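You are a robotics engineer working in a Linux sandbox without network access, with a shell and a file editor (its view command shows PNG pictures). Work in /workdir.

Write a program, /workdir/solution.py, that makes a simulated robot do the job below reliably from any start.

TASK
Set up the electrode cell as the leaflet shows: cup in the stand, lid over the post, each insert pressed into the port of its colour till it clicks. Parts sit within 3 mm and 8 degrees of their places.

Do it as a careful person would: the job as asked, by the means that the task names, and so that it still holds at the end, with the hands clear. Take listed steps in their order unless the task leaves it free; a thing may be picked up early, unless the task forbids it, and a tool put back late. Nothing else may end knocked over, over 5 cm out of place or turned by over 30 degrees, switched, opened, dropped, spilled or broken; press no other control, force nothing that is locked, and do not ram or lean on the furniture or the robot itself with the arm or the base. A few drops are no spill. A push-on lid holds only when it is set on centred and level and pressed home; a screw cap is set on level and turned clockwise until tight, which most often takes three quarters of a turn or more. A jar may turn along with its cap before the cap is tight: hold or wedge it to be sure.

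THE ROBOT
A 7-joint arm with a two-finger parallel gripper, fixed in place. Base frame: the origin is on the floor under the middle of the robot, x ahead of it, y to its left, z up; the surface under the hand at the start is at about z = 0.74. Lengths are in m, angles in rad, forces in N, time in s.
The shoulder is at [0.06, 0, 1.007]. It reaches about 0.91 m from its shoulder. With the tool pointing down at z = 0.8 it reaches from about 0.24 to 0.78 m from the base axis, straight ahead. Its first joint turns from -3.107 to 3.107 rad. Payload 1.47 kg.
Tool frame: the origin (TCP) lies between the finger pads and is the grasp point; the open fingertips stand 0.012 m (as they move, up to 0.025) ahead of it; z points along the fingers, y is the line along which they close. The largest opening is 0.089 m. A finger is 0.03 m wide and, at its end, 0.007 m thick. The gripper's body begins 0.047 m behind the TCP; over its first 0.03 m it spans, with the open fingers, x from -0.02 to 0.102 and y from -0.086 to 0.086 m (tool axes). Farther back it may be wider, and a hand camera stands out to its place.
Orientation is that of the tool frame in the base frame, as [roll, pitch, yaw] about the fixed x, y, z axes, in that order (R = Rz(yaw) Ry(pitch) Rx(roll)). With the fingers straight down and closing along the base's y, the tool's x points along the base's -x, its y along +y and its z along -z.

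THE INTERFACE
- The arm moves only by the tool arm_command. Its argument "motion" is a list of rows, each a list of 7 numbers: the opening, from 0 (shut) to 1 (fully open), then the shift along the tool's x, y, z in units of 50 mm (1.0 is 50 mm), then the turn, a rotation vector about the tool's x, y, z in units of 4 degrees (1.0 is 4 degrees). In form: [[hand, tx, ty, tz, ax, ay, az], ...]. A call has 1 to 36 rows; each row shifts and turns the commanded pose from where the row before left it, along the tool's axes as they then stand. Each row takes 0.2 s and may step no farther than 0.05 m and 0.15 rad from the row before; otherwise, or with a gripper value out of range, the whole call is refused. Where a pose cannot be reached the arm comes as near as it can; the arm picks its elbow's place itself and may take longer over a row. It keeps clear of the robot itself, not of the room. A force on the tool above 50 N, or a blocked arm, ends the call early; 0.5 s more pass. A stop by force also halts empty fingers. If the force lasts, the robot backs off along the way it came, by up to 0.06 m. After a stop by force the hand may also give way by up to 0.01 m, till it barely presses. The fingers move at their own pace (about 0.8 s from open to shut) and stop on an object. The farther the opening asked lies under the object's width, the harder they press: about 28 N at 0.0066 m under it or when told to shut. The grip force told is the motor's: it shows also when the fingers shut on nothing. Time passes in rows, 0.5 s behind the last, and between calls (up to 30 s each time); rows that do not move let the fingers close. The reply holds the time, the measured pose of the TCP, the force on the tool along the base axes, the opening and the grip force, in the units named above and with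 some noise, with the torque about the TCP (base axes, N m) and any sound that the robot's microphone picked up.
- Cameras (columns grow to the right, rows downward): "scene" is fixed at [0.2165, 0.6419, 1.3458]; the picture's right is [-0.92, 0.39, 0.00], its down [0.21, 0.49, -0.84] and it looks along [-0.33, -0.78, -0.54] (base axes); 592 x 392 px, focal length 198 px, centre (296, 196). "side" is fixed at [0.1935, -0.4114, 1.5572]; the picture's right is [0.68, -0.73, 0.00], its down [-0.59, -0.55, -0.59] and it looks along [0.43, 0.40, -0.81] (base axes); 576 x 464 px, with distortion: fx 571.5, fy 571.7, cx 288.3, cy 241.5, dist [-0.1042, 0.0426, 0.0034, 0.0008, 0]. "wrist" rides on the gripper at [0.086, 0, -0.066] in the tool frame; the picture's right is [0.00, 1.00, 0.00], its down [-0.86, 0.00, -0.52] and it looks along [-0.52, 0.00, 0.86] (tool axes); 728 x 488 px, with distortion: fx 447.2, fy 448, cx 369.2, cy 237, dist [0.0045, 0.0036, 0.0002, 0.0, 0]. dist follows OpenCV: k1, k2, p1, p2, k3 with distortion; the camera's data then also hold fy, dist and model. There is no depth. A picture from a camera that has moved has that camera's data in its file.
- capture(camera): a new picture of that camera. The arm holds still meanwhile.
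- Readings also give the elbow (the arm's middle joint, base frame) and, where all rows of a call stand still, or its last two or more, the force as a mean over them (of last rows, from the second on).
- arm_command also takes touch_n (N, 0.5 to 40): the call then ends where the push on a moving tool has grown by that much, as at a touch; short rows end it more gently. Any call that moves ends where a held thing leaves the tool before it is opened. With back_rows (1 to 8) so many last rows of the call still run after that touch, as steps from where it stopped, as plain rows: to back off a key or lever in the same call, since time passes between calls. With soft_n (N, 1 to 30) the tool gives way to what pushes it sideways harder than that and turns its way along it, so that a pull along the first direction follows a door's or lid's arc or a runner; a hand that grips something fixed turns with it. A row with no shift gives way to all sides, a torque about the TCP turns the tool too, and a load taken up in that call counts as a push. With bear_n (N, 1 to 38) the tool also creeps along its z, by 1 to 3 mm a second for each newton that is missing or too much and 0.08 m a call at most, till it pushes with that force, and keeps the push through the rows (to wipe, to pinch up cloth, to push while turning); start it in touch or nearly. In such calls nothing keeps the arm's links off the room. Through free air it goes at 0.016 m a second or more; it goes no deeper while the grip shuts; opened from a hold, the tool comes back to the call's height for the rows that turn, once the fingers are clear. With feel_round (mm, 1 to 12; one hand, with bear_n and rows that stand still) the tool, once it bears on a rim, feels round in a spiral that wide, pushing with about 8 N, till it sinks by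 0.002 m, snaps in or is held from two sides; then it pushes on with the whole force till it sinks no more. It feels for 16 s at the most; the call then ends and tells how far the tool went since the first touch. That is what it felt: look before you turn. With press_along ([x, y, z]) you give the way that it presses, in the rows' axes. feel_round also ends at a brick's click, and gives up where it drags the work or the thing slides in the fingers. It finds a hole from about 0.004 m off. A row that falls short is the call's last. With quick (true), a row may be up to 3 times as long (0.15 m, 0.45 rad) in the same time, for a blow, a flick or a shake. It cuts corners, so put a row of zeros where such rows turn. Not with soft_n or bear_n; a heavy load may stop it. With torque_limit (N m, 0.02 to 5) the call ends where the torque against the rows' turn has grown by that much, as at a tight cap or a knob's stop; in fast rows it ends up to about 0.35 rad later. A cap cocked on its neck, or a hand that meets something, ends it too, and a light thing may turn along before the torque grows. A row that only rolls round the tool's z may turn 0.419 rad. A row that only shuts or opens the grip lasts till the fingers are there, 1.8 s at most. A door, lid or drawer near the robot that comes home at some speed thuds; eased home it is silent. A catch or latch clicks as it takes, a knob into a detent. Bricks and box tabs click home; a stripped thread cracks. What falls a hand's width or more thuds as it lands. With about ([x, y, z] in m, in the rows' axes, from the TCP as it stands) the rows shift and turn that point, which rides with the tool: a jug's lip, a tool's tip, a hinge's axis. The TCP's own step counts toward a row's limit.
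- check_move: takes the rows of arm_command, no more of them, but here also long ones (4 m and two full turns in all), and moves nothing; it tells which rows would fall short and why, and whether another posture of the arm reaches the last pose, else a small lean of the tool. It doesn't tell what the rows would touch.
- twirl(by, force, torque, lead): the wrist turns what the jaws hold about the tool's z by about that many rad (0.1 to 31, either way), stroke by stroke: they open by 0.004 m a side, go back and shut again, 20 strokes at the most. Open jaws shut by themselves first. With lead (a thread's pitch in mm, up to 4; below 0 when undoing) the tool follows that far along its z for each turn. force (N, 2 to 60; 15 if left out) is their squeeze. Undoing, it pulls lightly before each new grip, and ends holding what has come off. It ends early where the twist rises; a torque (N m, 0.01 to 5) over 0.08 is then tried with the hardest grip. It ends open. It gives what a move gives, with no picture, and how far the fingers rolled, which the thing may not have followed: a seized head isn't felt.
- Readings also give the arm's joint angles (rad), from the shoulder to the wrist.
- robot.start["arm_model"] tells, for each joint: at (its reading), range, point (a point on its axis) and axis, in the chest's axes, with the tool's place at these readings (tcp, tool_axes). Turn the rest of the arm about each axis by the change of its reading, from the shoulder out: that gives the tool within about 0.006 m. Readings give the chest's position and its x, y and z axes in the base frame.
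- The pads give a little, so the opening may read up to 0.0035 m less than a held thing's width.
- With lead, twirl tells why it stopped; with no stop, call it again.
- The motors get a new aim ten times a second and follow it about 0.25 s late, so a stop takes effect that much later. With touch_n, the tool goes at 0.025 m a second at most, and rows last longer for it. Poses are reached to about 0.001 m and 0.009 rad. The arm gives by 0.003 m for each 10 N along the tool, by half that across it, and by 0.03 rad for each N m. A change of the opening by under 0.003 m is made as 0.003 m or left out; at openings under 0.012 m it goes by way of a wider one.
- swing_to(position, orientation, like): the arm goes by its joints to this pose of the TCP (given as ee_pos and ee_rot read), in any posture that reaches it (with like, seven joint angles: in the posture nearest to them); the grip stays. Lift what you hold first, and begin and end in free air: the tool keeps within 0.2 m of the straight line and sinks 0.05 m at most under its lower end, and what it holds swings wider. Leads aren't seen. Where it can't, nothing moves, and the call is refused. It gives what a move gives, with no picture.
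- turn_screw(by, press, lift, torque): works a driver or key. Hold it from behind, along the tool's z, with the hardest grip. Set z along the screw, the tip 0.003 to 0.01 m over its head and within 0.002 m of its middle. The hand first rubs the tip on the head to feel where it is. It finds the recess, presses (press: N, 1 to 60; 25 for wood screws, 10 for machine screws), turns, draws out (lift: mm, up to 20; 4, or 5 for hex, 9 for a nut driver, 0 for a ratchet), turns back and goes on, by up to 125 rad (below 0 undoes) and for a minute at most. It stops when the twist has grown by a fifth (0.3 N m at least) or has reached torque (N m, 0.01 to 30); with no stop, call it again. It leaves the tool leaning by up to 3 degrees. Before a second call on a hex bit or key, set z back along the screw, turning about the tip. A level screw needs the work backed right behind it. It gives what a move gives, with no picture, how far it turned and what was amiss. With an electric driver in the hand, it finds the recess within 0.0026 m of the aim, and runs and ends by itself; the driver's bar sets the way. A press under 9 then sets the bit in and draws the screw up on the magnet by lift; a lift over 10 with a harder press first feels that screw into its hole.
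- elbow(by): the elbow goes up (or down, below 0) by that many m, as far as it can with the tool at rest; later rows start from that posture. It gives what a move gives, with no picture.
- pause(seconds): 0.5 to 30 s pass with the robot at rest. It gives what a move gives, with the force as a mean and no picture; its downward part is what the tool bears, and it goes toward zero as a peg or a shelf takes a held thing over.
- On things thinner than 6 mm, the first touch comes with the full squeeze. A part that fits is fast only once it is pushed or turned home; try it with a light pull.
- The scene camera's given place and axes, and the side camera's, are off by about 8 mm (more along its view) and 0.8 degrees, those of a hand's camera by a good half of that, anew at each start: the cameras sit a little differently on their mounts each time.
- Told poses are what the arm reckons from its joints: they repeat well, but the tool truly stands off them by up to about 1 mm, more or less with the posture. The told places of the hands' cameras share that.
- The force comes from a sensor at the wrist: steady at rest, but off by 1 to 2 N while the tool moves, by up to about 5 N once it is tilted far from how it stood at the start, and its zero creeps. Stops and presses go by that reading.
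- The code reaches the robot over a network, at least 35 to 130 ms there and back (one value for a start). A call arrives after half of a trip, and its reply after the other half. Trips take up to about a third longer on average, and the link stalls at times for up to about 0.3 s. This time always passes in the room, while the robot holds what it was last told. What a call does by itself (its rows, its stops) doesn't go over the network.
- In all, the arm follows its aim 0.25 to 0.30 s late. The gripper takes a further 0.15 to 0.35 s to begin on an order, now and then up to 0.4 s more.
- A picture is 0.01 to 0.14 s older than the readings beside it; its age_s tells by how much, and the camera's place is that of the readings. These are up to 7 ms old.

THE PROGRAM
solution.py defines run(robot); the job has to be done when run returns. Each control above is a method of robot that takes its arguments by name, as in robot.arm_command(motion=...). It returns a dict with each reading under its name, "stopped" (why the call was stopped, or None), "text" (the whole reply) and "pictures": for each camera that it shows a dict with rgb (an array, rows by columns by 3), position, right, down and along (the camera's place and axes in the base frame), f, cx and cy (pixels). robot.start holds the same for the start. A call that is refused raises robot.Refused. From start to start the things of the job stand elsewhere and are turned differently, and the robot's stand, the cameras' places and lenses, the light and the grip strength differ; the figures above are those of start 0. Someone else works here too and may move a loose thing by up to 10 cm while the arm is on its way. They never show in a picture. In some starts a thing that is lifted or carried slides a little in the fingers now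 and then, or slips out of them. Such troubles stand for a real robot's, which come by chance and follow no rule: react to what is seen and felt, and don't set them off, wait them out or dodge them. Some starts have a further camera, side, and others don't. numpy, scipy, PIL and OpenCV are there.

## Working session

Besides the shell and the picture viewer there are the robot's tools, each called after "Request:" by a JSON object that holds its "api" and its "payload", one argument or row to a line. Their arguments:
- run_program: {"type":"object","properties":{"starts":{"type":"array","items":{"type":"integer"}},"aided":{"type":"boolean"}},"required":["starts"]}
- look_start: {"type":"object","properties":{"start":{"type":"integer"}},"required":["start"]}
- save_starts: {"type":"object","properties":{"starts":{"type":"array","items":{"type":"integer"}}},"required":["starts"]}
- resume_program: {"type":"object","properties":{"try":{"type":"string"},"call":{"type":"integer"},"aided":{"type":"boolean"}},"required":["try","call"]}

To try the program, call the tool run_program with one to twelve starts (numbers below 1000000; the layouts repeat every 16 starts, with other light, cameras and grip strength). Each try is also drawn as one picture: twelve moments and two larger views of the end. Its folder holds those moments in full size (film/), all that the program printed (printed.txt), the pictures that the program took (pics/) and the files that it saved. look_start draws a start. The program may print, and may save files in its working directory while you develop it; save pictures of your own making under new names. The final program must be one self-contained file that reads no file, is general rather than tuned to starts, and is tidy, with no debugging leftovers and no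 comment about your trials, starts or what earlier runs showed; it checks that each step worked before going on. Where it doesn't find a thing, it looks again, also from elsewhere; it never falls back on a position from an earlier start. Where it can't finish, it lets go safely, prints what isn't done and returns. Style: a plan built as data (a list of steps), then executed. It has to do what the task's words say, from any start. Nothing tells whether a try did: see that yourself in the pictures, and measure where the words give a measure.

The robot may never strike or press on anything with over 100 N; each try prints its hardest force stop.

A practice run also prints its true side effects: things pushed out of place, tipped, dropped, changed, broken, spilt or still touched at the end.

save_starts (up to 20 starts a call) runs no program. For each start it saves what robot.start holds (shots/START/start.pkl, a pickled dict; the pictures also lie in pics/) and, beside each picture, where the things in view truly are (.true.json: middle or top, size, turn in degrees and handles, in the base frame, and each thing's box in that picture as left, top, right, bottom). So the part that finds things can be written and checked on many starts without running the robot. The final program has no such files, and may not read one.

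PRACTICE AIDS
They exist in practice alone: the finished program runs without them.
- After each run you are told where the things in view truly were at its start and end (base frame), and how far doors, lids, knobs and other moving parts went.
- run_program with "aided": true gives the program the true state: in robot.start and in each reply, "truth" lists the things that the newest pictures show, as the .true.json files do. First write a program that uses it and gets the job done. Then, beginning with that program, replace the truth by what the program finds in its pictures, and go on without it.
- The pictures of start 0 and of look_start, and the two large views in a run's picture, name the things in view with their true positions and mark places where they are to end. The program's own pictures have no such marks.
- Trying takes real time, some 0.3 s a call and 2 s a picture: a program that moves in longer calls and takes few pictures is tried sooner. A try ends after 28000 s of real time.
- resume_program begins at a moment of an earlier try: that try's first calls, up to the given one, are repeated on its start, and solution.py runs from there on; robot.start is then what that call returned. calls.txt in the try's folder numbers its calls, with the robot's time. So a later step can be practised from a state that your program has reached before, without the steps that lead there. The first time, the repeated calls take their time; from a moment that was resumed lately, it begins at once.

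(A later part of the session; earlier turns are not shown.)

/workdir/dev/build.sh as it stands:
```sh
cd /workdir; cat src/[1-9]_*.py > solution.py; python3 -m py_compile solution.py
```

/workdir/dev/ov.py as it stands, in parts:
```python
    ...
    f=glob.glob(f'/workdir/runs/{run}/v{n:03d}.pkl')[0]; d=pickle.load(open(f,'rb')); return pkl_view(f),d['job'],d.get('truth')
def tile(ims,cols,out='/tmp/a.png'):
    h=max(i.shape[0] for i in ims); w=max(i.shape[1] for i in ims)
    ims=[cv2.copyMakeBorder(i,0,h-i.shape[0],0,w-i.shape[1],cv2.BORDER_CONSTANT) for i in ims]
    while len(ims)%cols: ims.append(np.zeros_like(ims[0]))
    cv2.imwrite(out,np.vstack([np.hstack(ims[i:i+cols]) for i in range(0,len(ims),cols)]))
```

Request:
{"api": "run_program", "payload": {
  "starts": [200,201,202,203,204,205,206,207,208,209,210,211]
}}

```text
start 200: the program ran to its end; ended at 567 s after 345 calls; force stops 0; side effects: none; picture: runs/017_start200/film.png
truly, at the start (base frame, m): cell stand middle [0.561, -0.007, 0.797], turned 115.0 degrees; glass cell cup middle [0.536, 0.253, 0.78], turned 65.0 degrees; cell lid middle [0.649, 0.245, 0.757], turned -31.0 degrees; port stopper middle [0.583, -0.296, 0.816], turned -89.0 degrees; gas inlet tube middle [0.583, -0.26, 0.803], turned -89.0 degrees; counter electrode middle [0.582, -0.224, 0.812], turned -89.0 degrees; reference electrode middle [0.582, -0.188, 0.819], turned -89.0 degrees; working electrode middle [0.582, -0.152, 0.827], turned -89.0 degrees; cell parts board middle [0.61, 0.21, 0.744], turned -90.0 degrees
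truly, at the end (base frame, m): cell stand middle [0.561, -0.007, 0.797], turned 115.0 degrees; glass cell cup middle [0.565, -0.005, 0.797], turned 36.0 degrees; cell lid middle [0.553, -0.01, 0.834], turned 116.0 degrees; port stopper middle [0.578, 0.003, 0.844], turned -93.0 degrees; gas inlet tube middle [0.562, 0.011, 0.832], turned -95.0 degrees; counter electrode middle [0.575, -0.015, 0.841], turned -48.0 degrees; reference electrode middle [0.549, -0.001, 0.848], turned -14.0 degrees; working electrode middle [0.557, -0.018, 0.855], turned 17.0 degrees; electrode holder middle [0.578, -0.232, 0.778], turned -94.0 degrees; cell parts board middle [0.61, 0.21, 0.744], turned -90.0 degrees; cell leaflet middle [0.832, 0.057, 0.873], turned -91.0 degrees
done: parts found and camera calibrated
done: cup in the stand
done: lid over the post
done: black insert in its port
done: black insert clicked home
done: yellow insert in its port
done: yellow insert clicked home
done: red insert in its port
done: red insert clicked home
blue insert in its port: the hand was stopped on its way: stopped in row 6: the held thing left the tool; the commanded pose is now the measured one
done: blue insert in its port
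done: blue insert clicked home
green insert in its port: the hand was stopped on its way: stopped in row 7: the held thing left the tool; the commanded pose is now the measured one
done: green insert in its port
done: green insert clicked home
done: hand clear and cell checked

start 201: the program ran to its end; ended at 654 s after 388 calls; force stops 0; side effects: none; picture: runs/017_start201/film.png
truly, at the start (base frame, m): cell stand middle [0.604, 0.017, 0.797], turned -91.0 degrees; glass cell cup middle [0.663, 0.363, 0.783], turned 66.0 degrees; cell lid middle [0.651, 0.196, 0.758], turned -44.0 degrees; port stopper middle [0.647, -0.28, 0.816], turned -102.0 degrees; gas inlet tube middle [0.654, -0.245, 0.803], turned -102.0 degrees; counter electrode middle [0.662, -0.209, 0.812], turned -102.0 degrees; reference electrode middle [0.669, -0.174, 0.819], turned -102.0 degrees; working electrode middle [0.677, -0.139, 0.826], turned -102.0 degrees; cell parts board middle [0.631, 0.293, 0.744], turned -95.0 degrees
truly, at the end (base frame, m): cell stand middle [0.604, 0.017, 0.797], turned -91.0 degrees; glass cell cup middle [0.599, 0.017, 0.797], turned 91.0 degrees; cell lid middle [0.611, 0.016, 0.834], turned -90.0 degrees; port stopper middle [0.583, 0.016, 0.844], turned -103.0 degrees; gas inlet tube middle [0.594, 0.001, 0.832], turned -72.0 degrees; counter electrode middle [0.594, 0.031, 0.841], turned -70.0 degrees; reference electrode middle [0.611, 0.007, 0.848], turned 25.0 degrees; working electrode middle [0.611, 0.025, 0.855], turned -159.0 degrees; electrode holder middle [0.651, -0.248, 0.778], turned -121.0 degrees; cell leaflet middle [0.898, 0.034, 0.873], turned -86.0 degrees; cell parts board middle [0.631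, 0.293, 0.744], turned -95.0 degrees
done: parts found and camera calibrated
cup in the stand: the hand was stopped on its way: stopped in row 6: the held thing left the tool; the commanded pose is now the measured one
done: cup in the stand
done: lid over the post
done: black insert in its port
done: black insert clicked home
done: yellow insert in its port
done: yellow insert clicked home
done: red insert in its port
done: red insert clicked home
blue insert in its port: the hand was stopped on its way: stopped in row 7: the held thing left the tool; the commanded pose is now the measured one
blue insert in its port: the hand met something on its way to the blue
done: blue insert in its port
done: blue insert clicked home
done: green insert in its port
done: green insert clicked home
done: hand clear and cell checked

start 202: the program ran to its end; ended at 366 s after 185 calls; force stops 0; side effects: none; picture: runs/017_start202/film.png
truly, at the start (base frame, m): cell stand middle [0.668, 0.139, 0.797], turned 67.0 degrees; glass cell cup middle [0.631, 0.46, 0.781], turned -134.0 degrees; cell lid middle [0.622, 0.308, 0.757], turned -3.0 degrees; port stopper middle [0.631, -0.134, 0.816], turned -85.0 degrees; gas inlet tube middle [0.628, -0.098, 0.803], turned -85.0 degrees; counter electrode middle [0.625, -0.062, 0.812], turned -85.0 degrees; reference electrode middle [0.621, -0.027, 0.819], turned -85.0 degrees; working electrode middle [0.618, 0.009, 0.827], turned -85.0 degrees
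truly, at the end (base frame, m): cell stand middle [0.668, 0.139, 0.797], turned 67.0 degrees; glass cell cup middle [0.672, 0.138, 0.797], turned -42.0 degrees; cell lid middle [0.661, 0.143, 0.834], turned 68.0 degrees; port stopper middle [0.762, -0.033, 0.746], turned 167.0 degrees; gas inlet tube middle [0.628, -0.098, 0.803], turned -85.0 degrees; counter electrode middle [0.625, -0.063, 0.812], turned -85.0 degrees; reference electrode middle [0.621, -0.027, 0.819], turned -85.0 degrees; working electrode middle [0.618, 0.009, 0.827], turned -85.0 degrees; electrode holder middle [0.625, -0.063, 0.778], turned -85.0 degrees; cell leaflet middle [0.873, 0.158, 0.873], turned -88.0 degrees; blue scrub top middle [0.847, -0.232, 0.788], its own corners (two of the hem, then the upper outer ends) [[0.753, -0.241, 0.747], [0.857, -0.213, 0.746], [0.766, -0.362, 0.756], [0.778, -0.173, 0.745]], the middle of its top edge [0.957, -0.265, 0.749], 12% lying open; laundry basket middle [0.855, -0.255, 0.785], turned -90.0 degrees; ball mill cord middle [1.033, -0.32, 0.984]
done: parts found and camera calibrated
done: cup in the stand
lid over the post: the hand was stopped on its way: stopped in row 5: the held thing left the tool; the commanded pose is now the measured one
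done: lid over the post
black insert in its port: the hand was stopped on its way: stopped in row 7: the held thing left the tool; the commanded pose is now the measured one
black insert in its port: the hand met something on its way to the black
black insert in its port: the hand met something on its way to the black
black insert in its port: the hand met something on its way to the black
black insert in its port: the hand met something on its way to the black
black insert in its port: the hand met something on its way to the black
black insert in its port: the hand met something on its way to the black
black insert in its port: the hand met something on its way to the black
not done: black insert in its port; black insert clicked home; yellow insert in its port; yellow insert clicked home; red insert in its port; red insert clicked home; blue insert in its port; blue insert clicked home; green insert in its port; green insert clicked home; hand clear and cell checked

start 203: the program ran to its end; ended at 688 s after 401 calls; force stops 0; side effects: none; picture: runs/017_start203/film.png
truly, at the start (base frame, m): cell stand middle [0.641, 0.092, 0.797], turned -156.0 degrees; glass cell cup middle [0.59, 0.411, 0.783], turned -99.0 degrees; cell lid middle [0.537, 0.296, 0.753], turned 83.0 degrees; port stopper middle [0.598, -0.213, 0.816], turned -92.0 degrees; gas inlet tube middle [0.599, -0.177, 0.803], turned -92.0 degrees; counter electrode middle [0.6, -0.141, 0.812], turned -92.0 degrees; reference electrode middle [0.602, -0.105, 0.819], turned -92.0 degrees; working electrode middle [0.603, -0.069, 0.827], turned -92.0 degrees; electrode holder middle [0.6, -0.141, 0.778], turned -92.0 degrees
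truly, at the end (base frame, m): cell stand middle [0.641, 0.092, 0.797], turned -156.0 degrees; glass cell cup middle [0.638, 0.096, 0.797], turned -159.0 degrees; cell lid middle [0.643, 0.085, 0.834], turned -155.0 degrees; port stopper middle [0.631, 0.11, 0.844], turned -97.0 degrees; gas inlet tube middle [0.622, 0.094, 0.832], turned -123.0 degrees; counter electrode middle [0.649, 0.107, 0.841], turned 16.0 degrees; reference electrode middle [0.635, 0.081, 0.848], turned 143.0 degrees; working electrode middle [0.651, 0.089, 0.855], turned -30.0 degrees; cell leaflet middle [0.85, 0.119, 0.873], turned -95.0 degrees; electrode holder middle [0.6, -0.141, 0.778], turned -92.0 degrees; cell parts board middle [0.608, 0.332, 0.744], turned -87.0 degrees
done: parts found and camera calibrated
done: cup in the stand
lid over the post: the hand was stopped on its way: stopped in row 6: the held thing left the tool; the commanded pose is now the measured one
done: lid over the post
done: black insert in its port
done: black insert clicked home
done: yellow insert in its port
done: yellow insert clicked home
done: red insert in its port
done: red insert clicked home
done: blue insert in its port
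done: blue insert clicked home
done: green insert in its port
done: green insert clicked home
done: hand clear and cell checked

start 204: the program ran to its end; ended at 552 s after 357 calls; force stops 0; side effects: none; picture: runs/017_start204/film.png
truly, at the start (base frame, m): cell stand middle [0.739, 0.089, 0.797], turned -82.0 degrees; glass cell cup middle [0.718, 0.329, 0.783], turned 86.0 degrees; cell lid middle [0.724, 0.227, 0.757], turned -125.0 degrees; port stopper middle [0.704, -0.178, 0.816], turned -82.0 degrees; gas inlet tube middle [0.699, -0.142, 0.803], turned -82.0 degrees; counter electrode middle [0.693, -0.106, 0.812], turned -82.0 degrees; reference electrode middle [0.688, -0.071, 0.819], turned -82.0 degrees; working electrode middle [0.683, -0.035, 0.827], turned -82.0 degrees; electrode holder middle [0.693, -0.106, 0.778], turned -82.0 degrees
truly, at the end (base frame, m): cell stand middle [0.739, 0.089, 0.797], turned -82.0 degrees; glass cell cup middle [0.734, 0.089, 0.797], turned 84.0 degrees; cell lid middle [0.746, 0.091, 0.834], turned -84.0 degrees; port stopper middle [0.718, 0.088, 0.844], turned -91.0 degrees; gas inlet tube middle [0.73, 0.074, 0.832], turned -63.0 degrees; counter electrode middle [0.727, 0.104, 0.841], turned 106.0 degrees; reference electrode middle [0.747, 0.082, 0.848], turned -150.0 degrees; working electrode middle [0.745, 0.1, 0.855], turned -75.0 degrees; electrode holder middle [0.693, -0.106, 0.778], turned -81.0 degrees; cell leaflet middle [0.972, 0.114, 0.873], turned -88.0 degrees; cell parts board middle [0.749, 0.313, 0.744], turned -104.0 degrees
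done: parts found and camera calibrated
done: cup in the stand
done: lid over the post
done: black insert in its port
done: black insert clicked home
done: yellow insert in its port
done: yellow insert clicked home
done: red insert in its port
done: red insert clicked home
done: blue insert in its port
done: blue insert clicked home
done: green insert in its port
done: green insert clicked home
done: hand clear and cell checked

start 205: the program ran to its end; ended at 495 s after 309 calls; force stops 0; side effects: none; picture: runs/017_start205/film.png
truly, at the start (base frame, m): cell stand middle [0.531, 0.015, 0.797], turned -108.0 degrees; glass cell cup middle [0.623, 0.297, 0.78], turned 116.0 degrees; cell lid middle [0.557, 0.197, 0.757], turned 28.0 degrees; port stopper middle [0.567, -0.327, 0.816], turned -73.0 degrees; gas inlet tube middle [0.556, -0.292, 0.803], turned -73.0 degrees; counter electrode middle [0.545, -0.258, 0.812], turned -73.0 degrees; reference electrode middle [0.535, -0.224, 0.819], turned -73.0 degrees; working electrode middle [0.524, -0.189, 0.827], turned -73.0 degrees; cell parts board middle [0.535, 0.217, 0.744], turned -100.0 degrees
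truly, at the end (base frame, m): cell stand middle [0.531, 0.015, 0.797], turned -108.0 degrees; glass cell cup middle [0.526, 0.016, 0.797], turned 120.0 degrees; cell lid middle [0.538, 0.012, 0.834], turned -106.0 degrees; port stopper middle [0.511, 0.02, 0.844], turned -73.0 degrees; gas inlet tube middle [0.517, 0.003, 0.832], turned -90.0 degrees; counter electrode middle [0.525, 0.031, 0.841], turned -90.0 degrees; reference electrode middle [0.535, 0.003, 0.848], turned 25.0 degrees; working electrode middle [0.54, 0.021, 0.855], turned -12.0 degrees; cell parts board middle [0.535, 0.217, 0.744], turned -100.0 degrees; cell leaflet middle [0.789, -0.003, 0.873], turned -82.0 degrees; electrode holder middle [0.544, -0.258, 0.778], turned -73.0 degrees
done: parts found and camera calibrated
done: cup in the stand
done: lid over the post
done: black insert in its port
done: black insert clicked home
done: yellow insert in its port
done: yellow insert clicked home
done: red insert in its port
done: red insert clicked home
done: blue insert in its port
done: blue insert clicked home
done: green insert in its port
done: green insert clicked home
done: hand clear and cell checked

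start 206: the program ran to its end; ended at 552 s after 346 calls; force stops 0; side effects: none; picture: runs/017_start206/film.png
truly, at the start (base frame, m): cell stand middle [0.691, 0.036, 0.797], turned -144.0 degrees; glass cell cup middle [0.779, 0.202, 0.781], turned -5.0 degrees; cell lid middle [0.646, 0.194, 0.755], turned -171.0 degrees; port stopper middle [0.699, -0.259, 0.816], turned -105.0 degrees; gas inlet tube middle [0.708, -0.224, 0.803], turned -105.0 degrees; counter electrode middle [0.718, -0.189, 0.812], turned -105.0 degrees; reference electrode middle [0.727, -0.155, 0.819], turned -105.0 degrees; working electrode middle [0.737, -0.12, 0.827], turned -105.0 degrees
truly, at the end (base frame, m): cell stand middle [0.691, 0.036, 0.797], turned -144.0 degrees; glass cell cup middle [0.688, 0.04, 0.797], turned -35.0 degrees; cell lid middle [0.695, 0.029, 0.834], turned -142.0 degrees; port stopper middle [0.678, 0.052, 0.844], turned -97.0 degrees; gas inlet tube middle [0.673, 0.034, 0.832], turned -83.0 degrees; counter electrode middle [0.696, 0.052, 0.841], turned -130.0 degrees; reference electrode middle [0.688, 0.024, 0.848], turned -97.0 degrees; working electrode middle [0.702, 0.035, 0.855], turned -8.0 degrees; electrode holder middle [0.717, -0.19, 0.778], turned -105.0 degrees; cell parts board middle [0.716, 0.24, 0.744], turned -96.0 degrees; cell leaflet middle [0.962, 0.109, 0.873], turned -92.0 degrees
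done: parts found and camera calibrated
done: cup in the stand
done: lid over the post
done: black insert in its port
done: black insert clicked home
done: yellow insert in its port
done: yellow insert clicked home
done: red insert in its port
done: red insert clicked home
done: blue insert in its port
done: blue insert clicked home
done: green insert in its port
done: green insert clicked home
done: hand clear and cell checked

start 207: the program ran to its end; ended at 531 s after 335 calls; force stops 0; side effects: none; picture: runs/017_start207/film.png
truly, at the start (base frame, m): cell stand middle [0.651, 0.041, 0.797], turned -2.0 degrees; glass cell cup middle [0.659, 0.327, 0.783], turned 14.0 degrees; cell lid middle [0.654, 0.231, 0.757], turned 165.0 degrees; port stopper middle [0.66, -0.281, 0.816], turned -84.0 degrees; gas inlet tube middle [0.656, -0.245, 0.803], turned -84.0 degrees; counter electrode middle [0.652, -0.209, 0.812], turned -84.0 degrees; reference electrode middle [0.649, -0.173, 0.819], turned -84.0 degrees; working electrode middle [0.645, -0.137, 0.827], turned -84.0 degrees; cell parts board middle [0.674, 0.275, 0.744], turned -106.0 degrees
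truly, at the end (base frame, m): cell stand middle [0.651, 0.041, 0.797], turned -2.0 degrees; glass cell cup middle [0.651, 0.036, 0.797], turned -48.0 degrees; cell lid middle [0.652, 0.048, 0.834], turned -4.0 degrees; port stopper middle [0.65, 0.02, 0.844], turned -88.0 degrees; gas inlet tube middle [0.665, 0.03, 0.832], turned -87.0 degrees; counter electrode middle [0.636, 0.032, 0.841], turned -164.0 degrees; reference electrode middle [0.661, 0.047, 0.848], turned -59.0 degrees; working electrode middle [0.643, 0.049, 0.855], turned 144.0 degrees; cell leaflet middle [0.892, 0.071, 0.873], turned -95.0 degrees; electrode holder middle [0.651, -0.209, 0.778], turned -84.0 degrees; cell parts board middle [0.674, 0.275, 0.744], turned -106.0 degrees
done: parts found and camera calibrated
done: cup in the stand
done: lid over the post
done: black insert in its port
done: black insert clicked home
done: yellow insert in its port
done: yellow insert clicked home
done: red insert in its port
done: red insert clicked home
done: blue insert in its port
done: blue insert clicked home
done: green insert in its port
done: green insert clicked home
done: hand clear and cell checked

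start 208: the program ran to its end; ended at 537 s after 341 calls; force stops 0; side effects: none; picture: runs/017_start208/film.png
truly, at the start (base frame, m): cell stand middle [0.562, -0.027, 0.797], turned 176.0 degrees; glass cell cup middle [0.573, 0.269, 0.783], turned 103.0 degrees; cell lid middle [0.598, 0.128, 0.757], turned -105.0 degrees; port stopper middle [0.583, -0.34, 0.816], turned -98.0 degrees; gas inlet tube middle [0.588, -0.304, 0.803], turned -98.0 degrees; counter electrode middle [0.593, -0.269, 0.812], turned -98.0 degrees; reference electrode middle [0.598, -0.233, 0.819], turned -98.0 degrees; working electrode middle [0.602, -0.197, 0.827], turned -98.0 degrees; cell parts board middle [0.61, 0.218, 0.744], turned -79.0 degrees
truly, at the end (base frame, m): cell stand middle [0.562, -0.027, 0.797], turned 176.0 degrees; glass cell cup middle [0.563, -0.022, 0.797], turned 129.0 degrees; cell lid middle [0.562, -0.035, 0.834], turned 177.0 degrees; port stopper middle [0.564, -0.007, 0.844], turned -101.0 degrees; gas inlet tube middle [0.548, -0.016, 0.832], turned -101.0 degrees; counter electrode middle [0.578, -0.018, 0.841], turned -101.0 degrees; reference electrode middle [0.553, -0.034, 0.848], turned -69.0 degrees; working electrode middle [0.571, -0.035, 0.855], turned -40.0 degrees; cell leaflet middle [0.808, 0.031, 0.873], turned -90.0 degrees; electrode holder middle [0.592, -0.268, 0.778], turned -98.0 degrees; cell parts board middle [0.61, 0.219, 0.744], turned -79.0 degrees
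done: parts found and camera calibrated
cup in the stand: the hand was stopped on its way: stopped in row 7: the held thing left the tool; the commanded pose is now the measured one
done: cup in the stand
done: lid over the post
done: black insert in its port
done: black insert clicked home
done: yellow insert in its port
done: yellow insert clicked home
done: red insert in its port
done: red insert clicked home
done: blue insert in its port
done: blue insert clicked home
done: green insert in its port
done: green insert clicked home
done: hand clear and cell checked

start 209: the program ran to its end; ended at 583 s after 358 calls; force stops 0; side effects: none; picture: runs/017_start209/film.png
truly, at the start (base frame, m): cell stand middle [0.611, 0.097, 0.797], turned -114.0 degrees; glass cell cup middle [0.516, 0.414, 0.781], turned -31.0 degrees; cell lid middle [0.521, 0.249, 0.757], turned -29.0 degrees; port stopper middle [0.579, -0.233, 0.816], turned -96.0 degrees; gas inlet tube middle [0.583, -0.197, 0.803], turned -96.0 degrees; counter electrode middle [0.587, -0.162, 0.812], turned -96.0 degrees; reference electrode middle [0.591, -0.126, 0.819], turned -96.0 degrees; working electrode middle [0.595, -0.09, 0.827], turned -96.0 degrees; electrode holder middle [0.587, -0.162, 0.778], turned -96.0 degrees
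truly, at the end (base frame, m): cell stand middle [0.611, 0.097, 0.797], turned -114.0 degrees; glass cell cup middle [0.606, 0.099, 0.797], turned -43.0 degrees; cell lid middle [0.617, 0.093, 0.834], turned -113.0 degrees; port stopper middle [0.591, 0.104, 0.844], turned -92.0 degrees; gas inlet tube middle [0.595, 0.087, 0.832], turned -91.0 degrees; counter electrode middle [0.607, 0.114, 0.841], turned -104.0 degrees; reference electrode middle [0.613, 0.085, 0.848], turned -1.0 degrees; working electrode middle [0.62, 0.102, 0.855], turned -44.0 degrees; cell leaflet middle [0.816, 0.146, 0.873], turned -89.0 degrees; cell parts board middle [0.544, 0.31, 0.744], turned -73.0 degrees; electrode holder middle [0.586, -0.161, 0.778], turned -96.0 degrees
done: parts found and camera calibrated
done: cup in the stand
done: lid over the post
done: black insert in its port
done: black insert clicked home
done: yellow insert in its port
done: yellow insert clicked home
done: red insert in its port
done: red insert clicked home
done: blue insert in its port
done: blue insert clicked home
done: green insert in its port
done: green insert clicked home
done: hand clear and cell checked

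start 210: the program ran to its end; ended at 491 s after 299 calls; force stops 0; side effects: none; picture: runs/017_start210/film.png
truly, at the start (base frame, m): cell stand middle [0.561, 0.141, 0.797], turned 9.0 degrees; glass cell cup middle [0.585, 0.444, 0.783], turned 18.0 degrees; cell lid middle [0.618, 0.287, 0.757], turned -86.0 degrees; port stopper middle [0.568, -0.184, 0.816], turned -75.0 degrees; gas inlet tube middle [0.559, -0.149, 0.803], turned -75.0 degrees; counter electrode middle [0.55, -0.115, 0.812], turned -75.0 degrees; reference electrode middle [0.541, -0.08, 0.819], turned -75.0 degrees; working electrode middle [0.532, -0.045, 0.827], turned -75.0 degrees; cell parts board middle [0.56, 0.359, 0.744], turned -88.0 degrees; electrode holder middle [0.55, -0.115, 0.778], turned -75.0 degrees
truly, at the end (base frame, m): cell stand middle [0.561, 0.141, 0.797], turned 9.0 degrees; glass cell cup middle [0.561, 0.136, 0.797], turned 79.0 degrees; cell lid middle [0.559, 0.149, 0.834], turned 8.0 degrees; port stopper middle [0.563, 0.121, 0.844], turned -83.0 degrees; gas inlet tube middle [0.576, 0.134, 0.832], turned -129.0 degrees; counter electrode middle [0.547, 0.13, 0.841], turned -158.0 degrees; reference electrode middle [0.568, 0.15, 0.848], turned -56.0 degrees; working electrode middle [0.55, 0.147, 0.855], turned 172.0 degrees; electrode holder middle [0.548, -0.114, 0.778], turned -75.0 degrees; cell leaflet middle [0.817, 0.213, 0.873], turned -97.0 degrees; cell parts board middle [0.56, 0.359, 0.744], turned -88.0 degrees
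done: parts found and camera calibrated
done: cup in the stand
done: lid over the post
done: black insert in its port
done: black insert clicked home
done: yellow insert in its port
done: yellow insert clicked home
done: red insert in its port
done: red insert clicked home
done: blue insert in its port
done: blue insert clicked home
done: green insert in its port
done: green insert clicked home
done: hand clear and cell checked

start 211: the program ran to its end; ended at 543 s after 340 calls; force stops 0; side effects: none; picture: runs/017_start211/film.png
truly, at the start (base frame, m): cell stand middle [0.707, -0.06, 0.797], turned 36.0 degrees; glass cell cup middle [0.707, 0.201, 0.783], turned -11.0 degrees; cell lid middle [0.6, 0.236, 0.755], turned 72.0 degrees; port stopper middle [0.645, -0.363, 0.816], turned -82.0 degrees; gas inlet tube middle [0.64, -0.328, 0.803], turned -82.0 degrees; counter electrode middle [0.635, -0.292, 0.812], turned -82.0 degrees; reference electrode middle [0.63, -0.256, 0.819], turned -82.0 degrees; working electrode middle [0.625, -0.221, 0.827], turned -82.0 degrees; electrode holder middle [0.635, -0.292, 0.778], turned -82.0 degrees
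truly, at the end (base frame, m): cell stand middle [0.707, -0.06, 0.797], turned 36.0 degrees; glass cell cup middle [0.709, -0.065, 0.797], turned -57.0 degrees; cell lid middle [0.702, -0.055, 0.834], turned 34.0 degrees; port stopper middle [0.718, -0.078, 0.844], turned -78.0 degrees; gas inlet tube middle [0.724, -0.061, 0.832], turned 54.0 degrees; counter electrode middle [0.699, -0.077, 0.841], turned -121.0 degrees; reference electrode middle [0.709, -0.05, 0.848], turned -94.0 degrees; working electrode middle [0.694, -0.06, 0.855], turned 57.0 degrees; cell leaflet middle [0.912, -0.002, 0.873], turned -90.0 degrees; electrode holder middle [0.634, -0.292, 0.778], turned -82.0 degrees; cell parts board middle [0.659, 0.17, 0.744], turned -96.0 degrees
done: parts found and camera calibrated
done: cup in the stand
done: lid over the post
done: black insert in its port
done: black insert clicked home
done: yellow insert in its port
done: yellow insert clicked home
done: red insert in its port
done: red insert clicked home
done: blue insert in its port
done: blue insert clicked home
done: green insert in its port
done: green insert clicked home
done: hand clear and cell checked
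```

View /workdir/runs/017_start202/film.png

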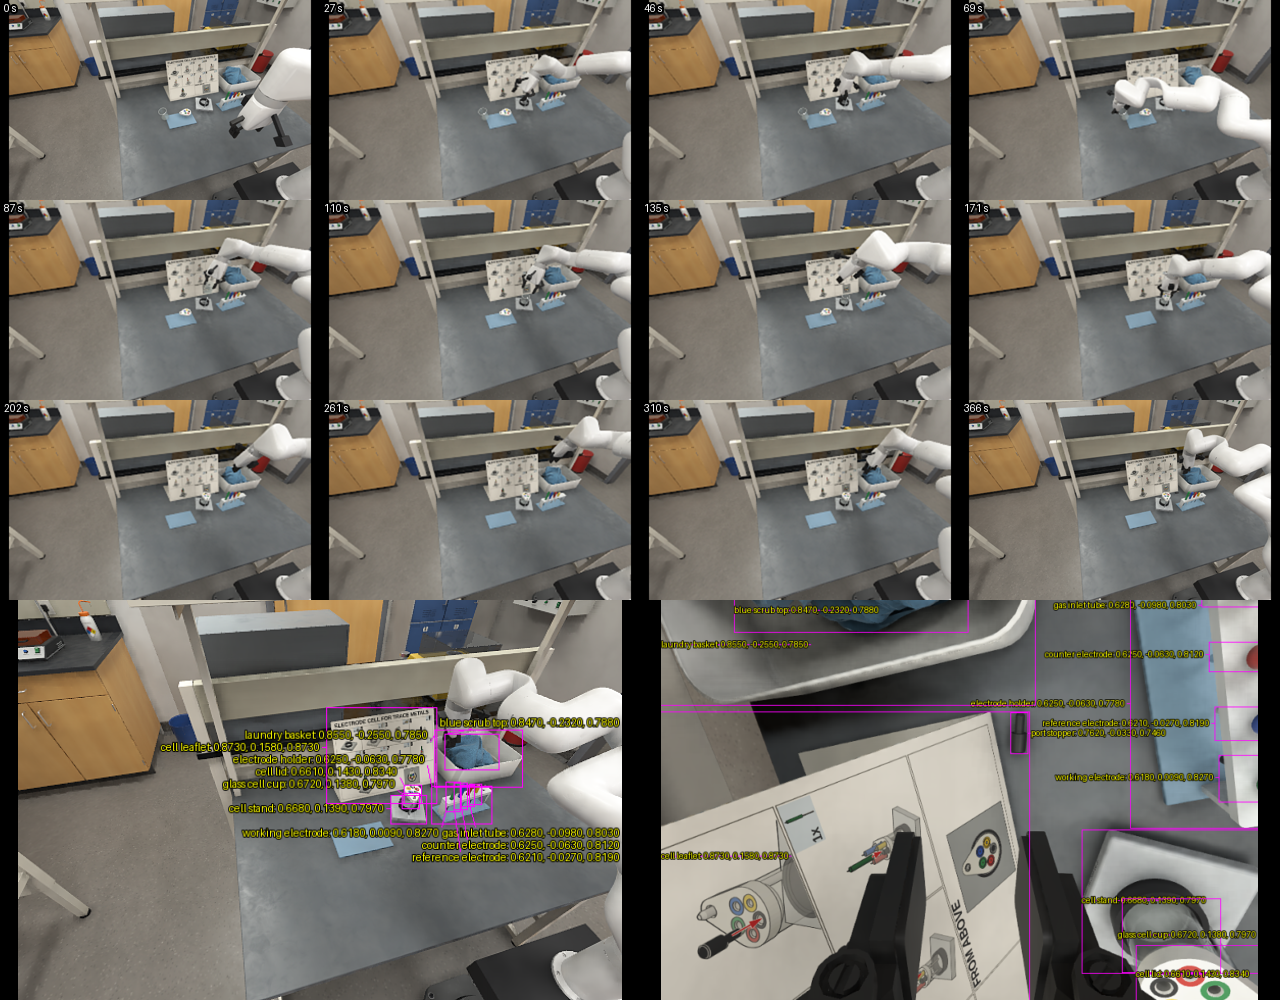

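```bash
cd /workdir; cp solution.py old/solution_017.py; ls runs/017_start202 runs/017_start202/pics | head -80; sed -n 135,190p runs/017_start202/calls.txt | cut -c1-220
```

```text
runs/017_start202:
calls.txt
film
film.png
pics
printed.txt
solution.py

runs/017_start202/pics:
000_scene.json
000_scene.png
000_side.json
000_side.png
000_wrist.json
000_wrist.png
005_wrist.json
005_wrist.png
008_wrist.json
008_wrist.png
012_wrist.json
012_wrist.png
016_wrist.json
016_wrist.png
020_wrist.json
020_wrist.png
025_wrist.json
025_wrist.png
029_wrist.json
029_wrist.png
032_wrist.json
032_wrist.png
036_wrist.json
036_wrist.png
040_wrist.json
040_wrist.png
045_wrist.json
045_wrist.png
052_wrist.json
052_wrist.png
058_wrist.json
058_wrist.png
065_wrist.json
065_wrist.png
069_wrist.json
069_wrist.png
082_wrist.json
082_wrist.png
089_wrist.json
089_wrist.png
100_wrist.json
100_wrist.png
105_wrist.json
105_wrist.png
111_wrist.json
111_wrist.png
116_wrist.json
116_wrist.png
128_wrist.json
128_wrist.png
134_wrist.json
134_wrist.png
140_wrist.json
140_wrist.png
147_wrist.json
147_wrist.png
152_wrist.json
152_wrist.png
161_wrist.json
161_wrist.png
170_wrist.json
170_wrist.png
176_wrist.json
176_wrist.png
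181_wrist.json
181_wrist.png
191_wrist.json
191_wrist.png
200_wrist.json
200_wrist.png
209_wrist.json
135 244.8 s arm_command
136 246.6 s arm_command
137 248.2 s arm_command
138 255.4 s arm_command
139 255.4 s capture
140 257.4 s arm_command
141 261.4 s arm_command
142 262.6 s arm_command
143 264.6 s arm_command
144 264.6 s capture
145 269.5 s arm_command
146 276.5 s arm_command
147 277.7 s arm_command
148 277.8 s capture
149 279.4 s arm_command
150 281.3 s arm_command
151 283.4 s arm_command
152 284.6 s arm_command
153 285.9 s arm_command
154 287.8 s arm_command
155 293.8 s arm_command
156 301.2 s arm_command
157 301.2 s capture
158 302.6 s arm_command
159 305.8 s arm_command
160 307.0 s arm_command
161 308.2 s arm_command
162 310.0 s arm_command
163 311.8 s arm_command
164 319.2 s arm_command
165 319.3 s capture
166 320.6 s arm_command
167 323.3 s arm_command
168 324.4 s arm_command
169 325.6 s arm_command
170 327.5 s arm_command
171 333.5 s arm_command
172 340.9 s arm_command
173 341.0 s capture
174 342.3 s arm_command
175 345.2 s arm_command
176 346.4 s arm_command
177 347.6 s arm_command
178 349.5 s arm_command
179 350.7 s arm_command
180 357.9 s arm_command
181 357.9 s capture
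182 359.2 s arm_command
183 362.8 s arm_command
184 364.0 s arm_command
185 365.8 s arm_command
```

View /workdir/runs/017_start201/film.png

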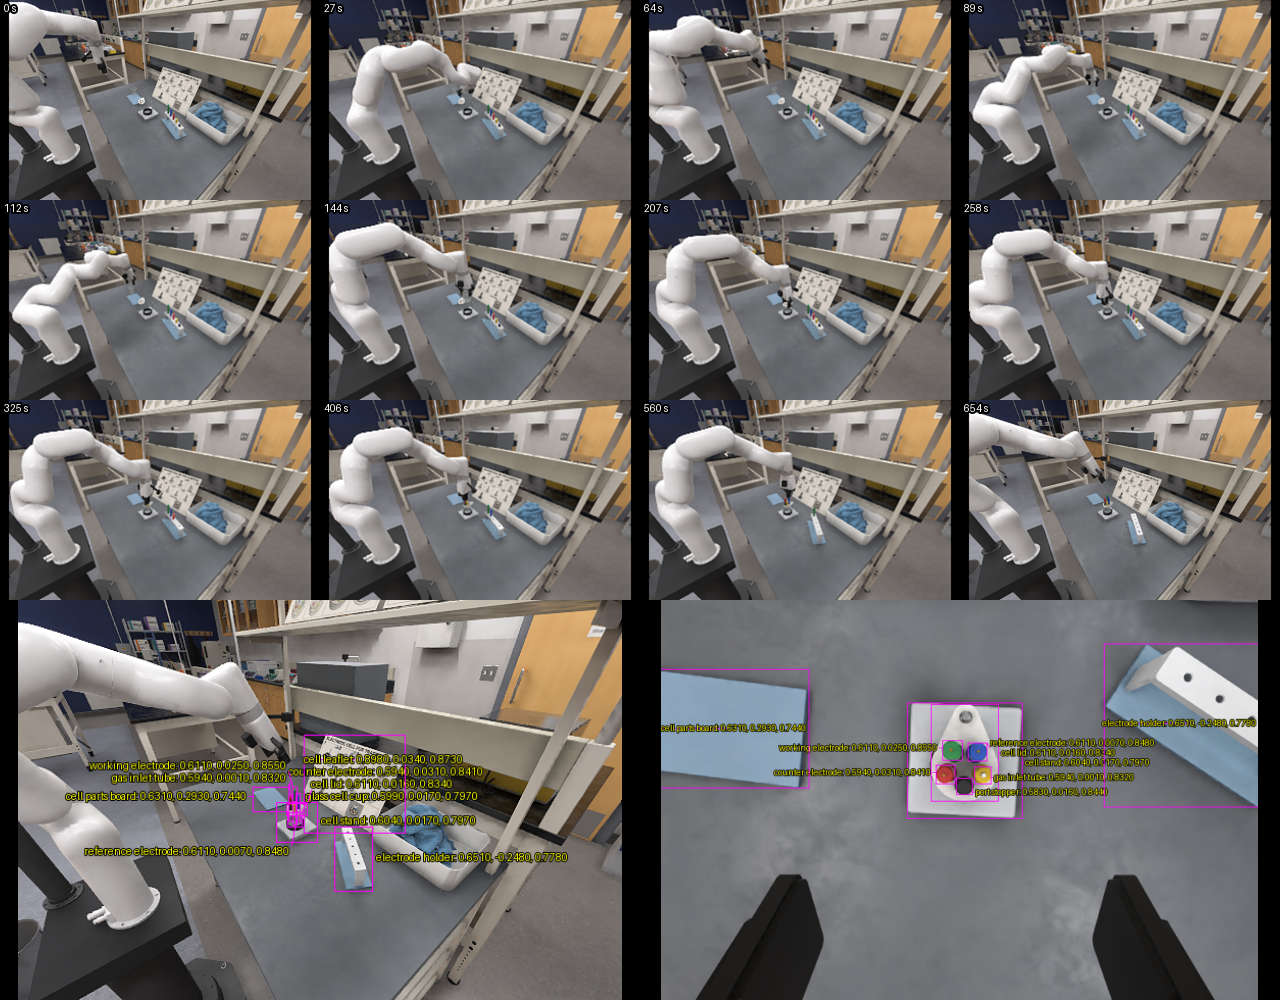

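```bash
cd /workdir; cat dev/mont.py; cat > dev/pics.py <<'E'
import sys,glob,cv2,numpy as np
# pics.py run first count cols scale
run,first,count,cols,sc=sys.argv[1],int(sys.argv[2]),int(sys.argv[3]),int(sys.argv[4]),float(sys.argv[5])
fs=sorted(glob.glob(f'/workdir/runs/{run}/pics/*_wrist.png')); fs=fs[first:][:count]
ims=[]
for f in fs:
    im=cv2.resize(cv2.imread(f),None,fx=sc,fy=sc,interpolation=cv2.INTER_AREA); cv2.putText(im,f[-13:-10],(3,14),0,.5,(0,0,255),1); ims.append(im)
while len(ims)%cols: ims.append(np.zeros_like(ims[0]))
cv2.imwrite(sys.argv[6] if len(sys.argv)>6 else '/tmp/a.png',np.vstack([np.hstack(ims[i:i+cols]) for i in range(0,len(ims),cols)]))
E
python3 dev/pics.py 017_start201 -20 20 5 0.42;  python3 dev/pics.py 017_start200 -20 20 5 0.42 /tmp/b.png
```

```text
import sys,pickle,cv2,numpy as np
def load(f):
    if f.endswith('.pkl'):
        a=pickle.load(open(f,'rb'))['rgb']
        return (cv2.imdecode(a,1) if a.ndim<3 else a)[:,:,::-1].copy()
    return cv2.imread(f)
def mont(ims,cols,out,names=None):
    h=max(i.shape[0] for i in ims); w=max(i.shape[1] for i in ims)
    rows=-(-len(ims)//cols); M=np.zeros((rows*h,cols*w,3),np.uint8)
    for k,i in enumerate(ims):
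        i=i.copy()
        if names: cv2.putText(i,names[k],(3,14),0,0.5,(0,255,255),1)
        M[k//cols*h:k//cols*h+i.shape[0],k%cols*w:k%cols*w+i.shape[1]]=i
    cv2.imwrite(out,M)
if __name__=='__main__':
    out,cols,sc=sys.argv[1],int(sys.argv[2]),float(sys.argv[3])
    fs=sys.argv[4:]
    ims=[load(f) for f in fs]
    if sc<0: ims=[i[::-1,::-1] for i in ims]
    ims=[cv2.resize(i,None,fx=abs(sc),fy=abs(sc),interpolation=cv2.INTER_CUBIC if abs(sc)>1 else cv2.INTER_AREA) for i in ims]
    mont(ims,cols,out,[f.split('/')[1][-8:]+' '+f.split('/')[-1] for f in fs])
```

View /tmp/a.png

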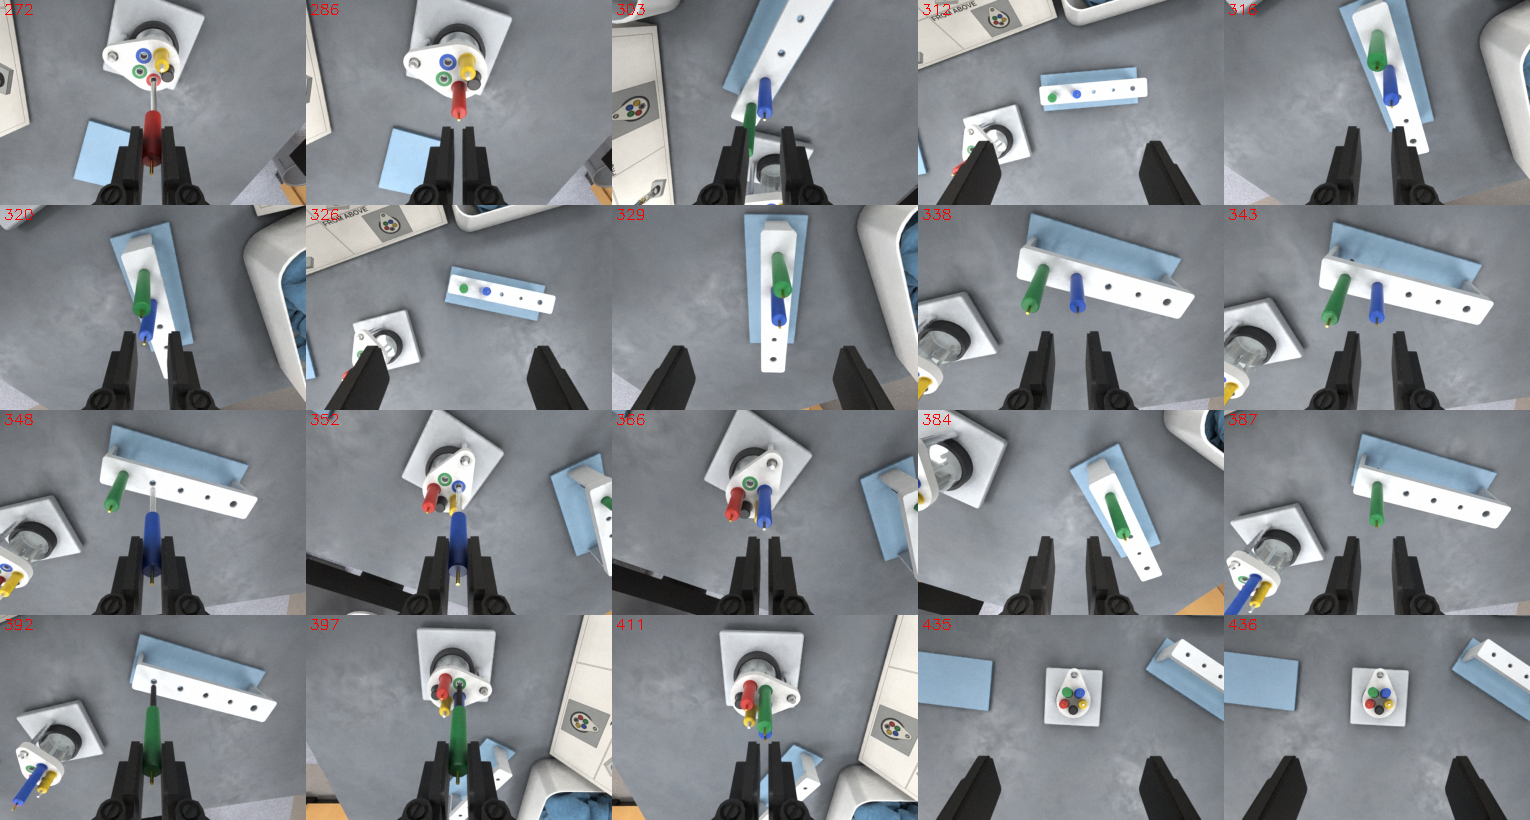

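View /tmp/b.png

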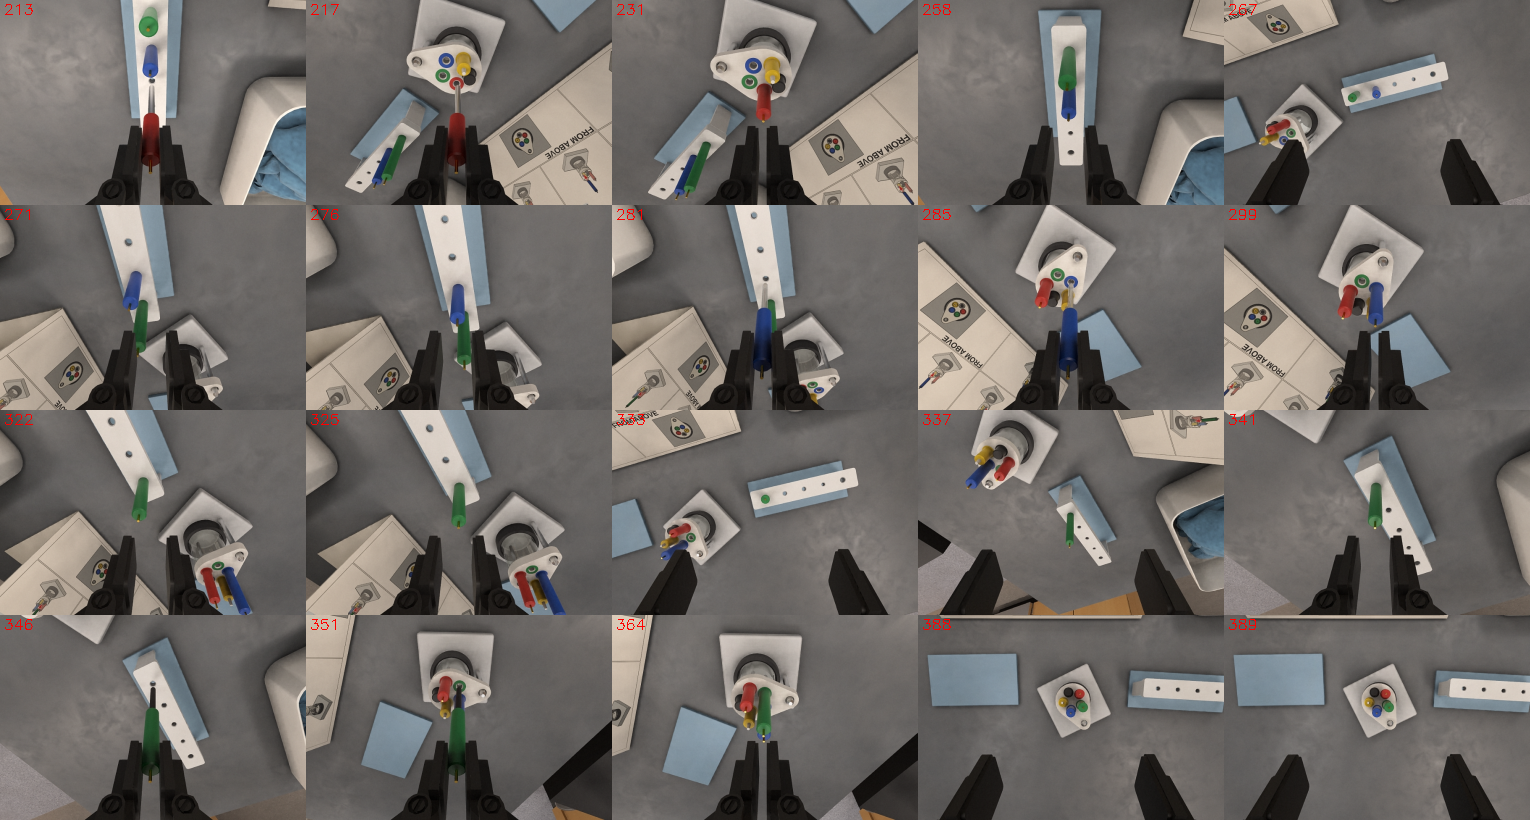

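```bash
cd /workdir; sh dev/build.sh
```

```text
(no output)
```

Request:
{"api": "run_program", "payload": {
  "starts": [200,201],
  "aided": true
}}

```text
start 200: the program ran to its end; ended at 704 s after 373 calls; force stops 0; side effects: cell lid on the floor; picture: runs/018_start200/film.png
truly, at the start (base frame, m): cell stand middle [0.561, -0.007, 0.797], turned 115.0 degrees; glass cell cup middle [0.536, 0.253, 0.78], turned 65.0 degrees; cell lid middle [0.649, 0.245, 0.757], turned -31.0 degrees; port stopper middle [0.583, -0.296, 0.816], turned -89.0 degrees; gas inlet tube middle [0.583, -0.26, 0.803], turned -89.0 degrees; counter electrode middle [0.582, -0.224, 0.812], turned -89.0 degrees; reference electrode middle [0.582, -0.188, 0.819], turned -89.0 degrees; working electrode middle [0.582, -0.152, 0.827], turned -89.0 degrees; cell parts board middle [0.61, 0.21, 0.744], turned -90.0 degrees
truly, at the end (base frame, m): cell stand middle [0.561, -0.007, 0.797], turned 115.0 degrees; glass cell cup middle [0.565, -0.005, 0.797], turned 65.0 degrees; cell lid middle [0.054, 0.364, 0.01], turned -24.0 degrees; port stopper middle [0.583, -0.296, 0.816], turned -89.0 degrees; gas inlet tube middle [0.583, -0.26, 0.803], turned -89.0 degrees; counter electrode middle [0.582, -0.224, 0.812], turned -89.0 degrees; reference electrode middle [0.582, -0.188, 0.819], turned -89.0 degrees; working electrode middle [0.582, -0.152, 0.827], turned -89.0 degrees; electrode holder middle [0.582, -0.224, 0.778], turned -89.0 degrees
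#72 lid over the post: the hand was stopped on its way: stopped in row 5: the held thing left the tool; the commanded pose is now the measured one
#86 lid over the post: the fingers did not close on the lid
#125 lid over the post: the hand was stopped on its way: stopped in row 32: the held thing left the tool; the commanded pose is now the measured one
#176 lid over the post: the lid was not found
#224 lid over the post: the lid was not found
#274 lid over the post: the lid was not found
#324 lid over the post: the lid was not found
#373 lid over the post: the lid was not found
#373 not done: lid over the post; black insert in its port; black insert clicked home; yellow insert in its port; yellow insert clicked home; red insert in its port; red insert clicked home; blue insert in its port; blue insert clicked home; green insert in its port; green insert clicked home; hand clear and cell checked

start 201: the program ran to its end; ended at 558 s after 328 calls; force stops 0; side effects: none; picture: runs/018_start201/film.png
truly, at the start (base frame, m): cell stand middle [0.604, 0.017, 0.797], turned -91.0 degrees; glass cell cup middle [0.663, 0.363, 0.783], turned 66.0 degrees; cell lid middle [0.651, 0.196, 0.758], turned -44.0 degrees; port stopper middle [0.647, -0.28, 0.816], turned -102.0 degrees; gas inlet tube middle [0.654, -0.245, 0.803], turned -102.0 degrees; counter electrode middle [0.662, -0.209, 0.812], turned -102.0 degrees; reference electrode middle [0.669, -0.174, 0.819], turned -102.0 degrees; working electrode middle [0.677, -0.139, 0.826], turned -102.0 degrees; cell parts board middle [0.631, 0.293, 0.744], turned -95.0 degrees
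truly, at the end (base frame, m): cell stand middle [0.604, 0.017, 0.797], turned -91.0 degrees; glass cell cup middle [0.599, 0.017, 0.797], turned 67.0 degrees; cell lid middle [0.611, 0.016, 0.834], turned -89.0 degrees; port stopper middle [0.583, 0.016, 0.844], turned -101.0 degrees; gas inlet tube middle [0.594, 0.001, 0.832], turned -72.0 degrees; counter electrode middle [0.594, 0.031, 0.841], turned -72.0 degrees; reference electrode middle [0.611, 0.007, 0.848], turned -3.0 degrees; working electrode middle [0.611, 0.025, 0.855], turned -41.0 degrees; electrode holder middle [0.662, -0.21, 0.778], turned -102.0 degrees; cell leaflet middle [0.898, 0.034, 0.873], turned -86.0 degrees; cell parts board middle [0.631, 0.293, 0.744], turned -95.0 degrees
```

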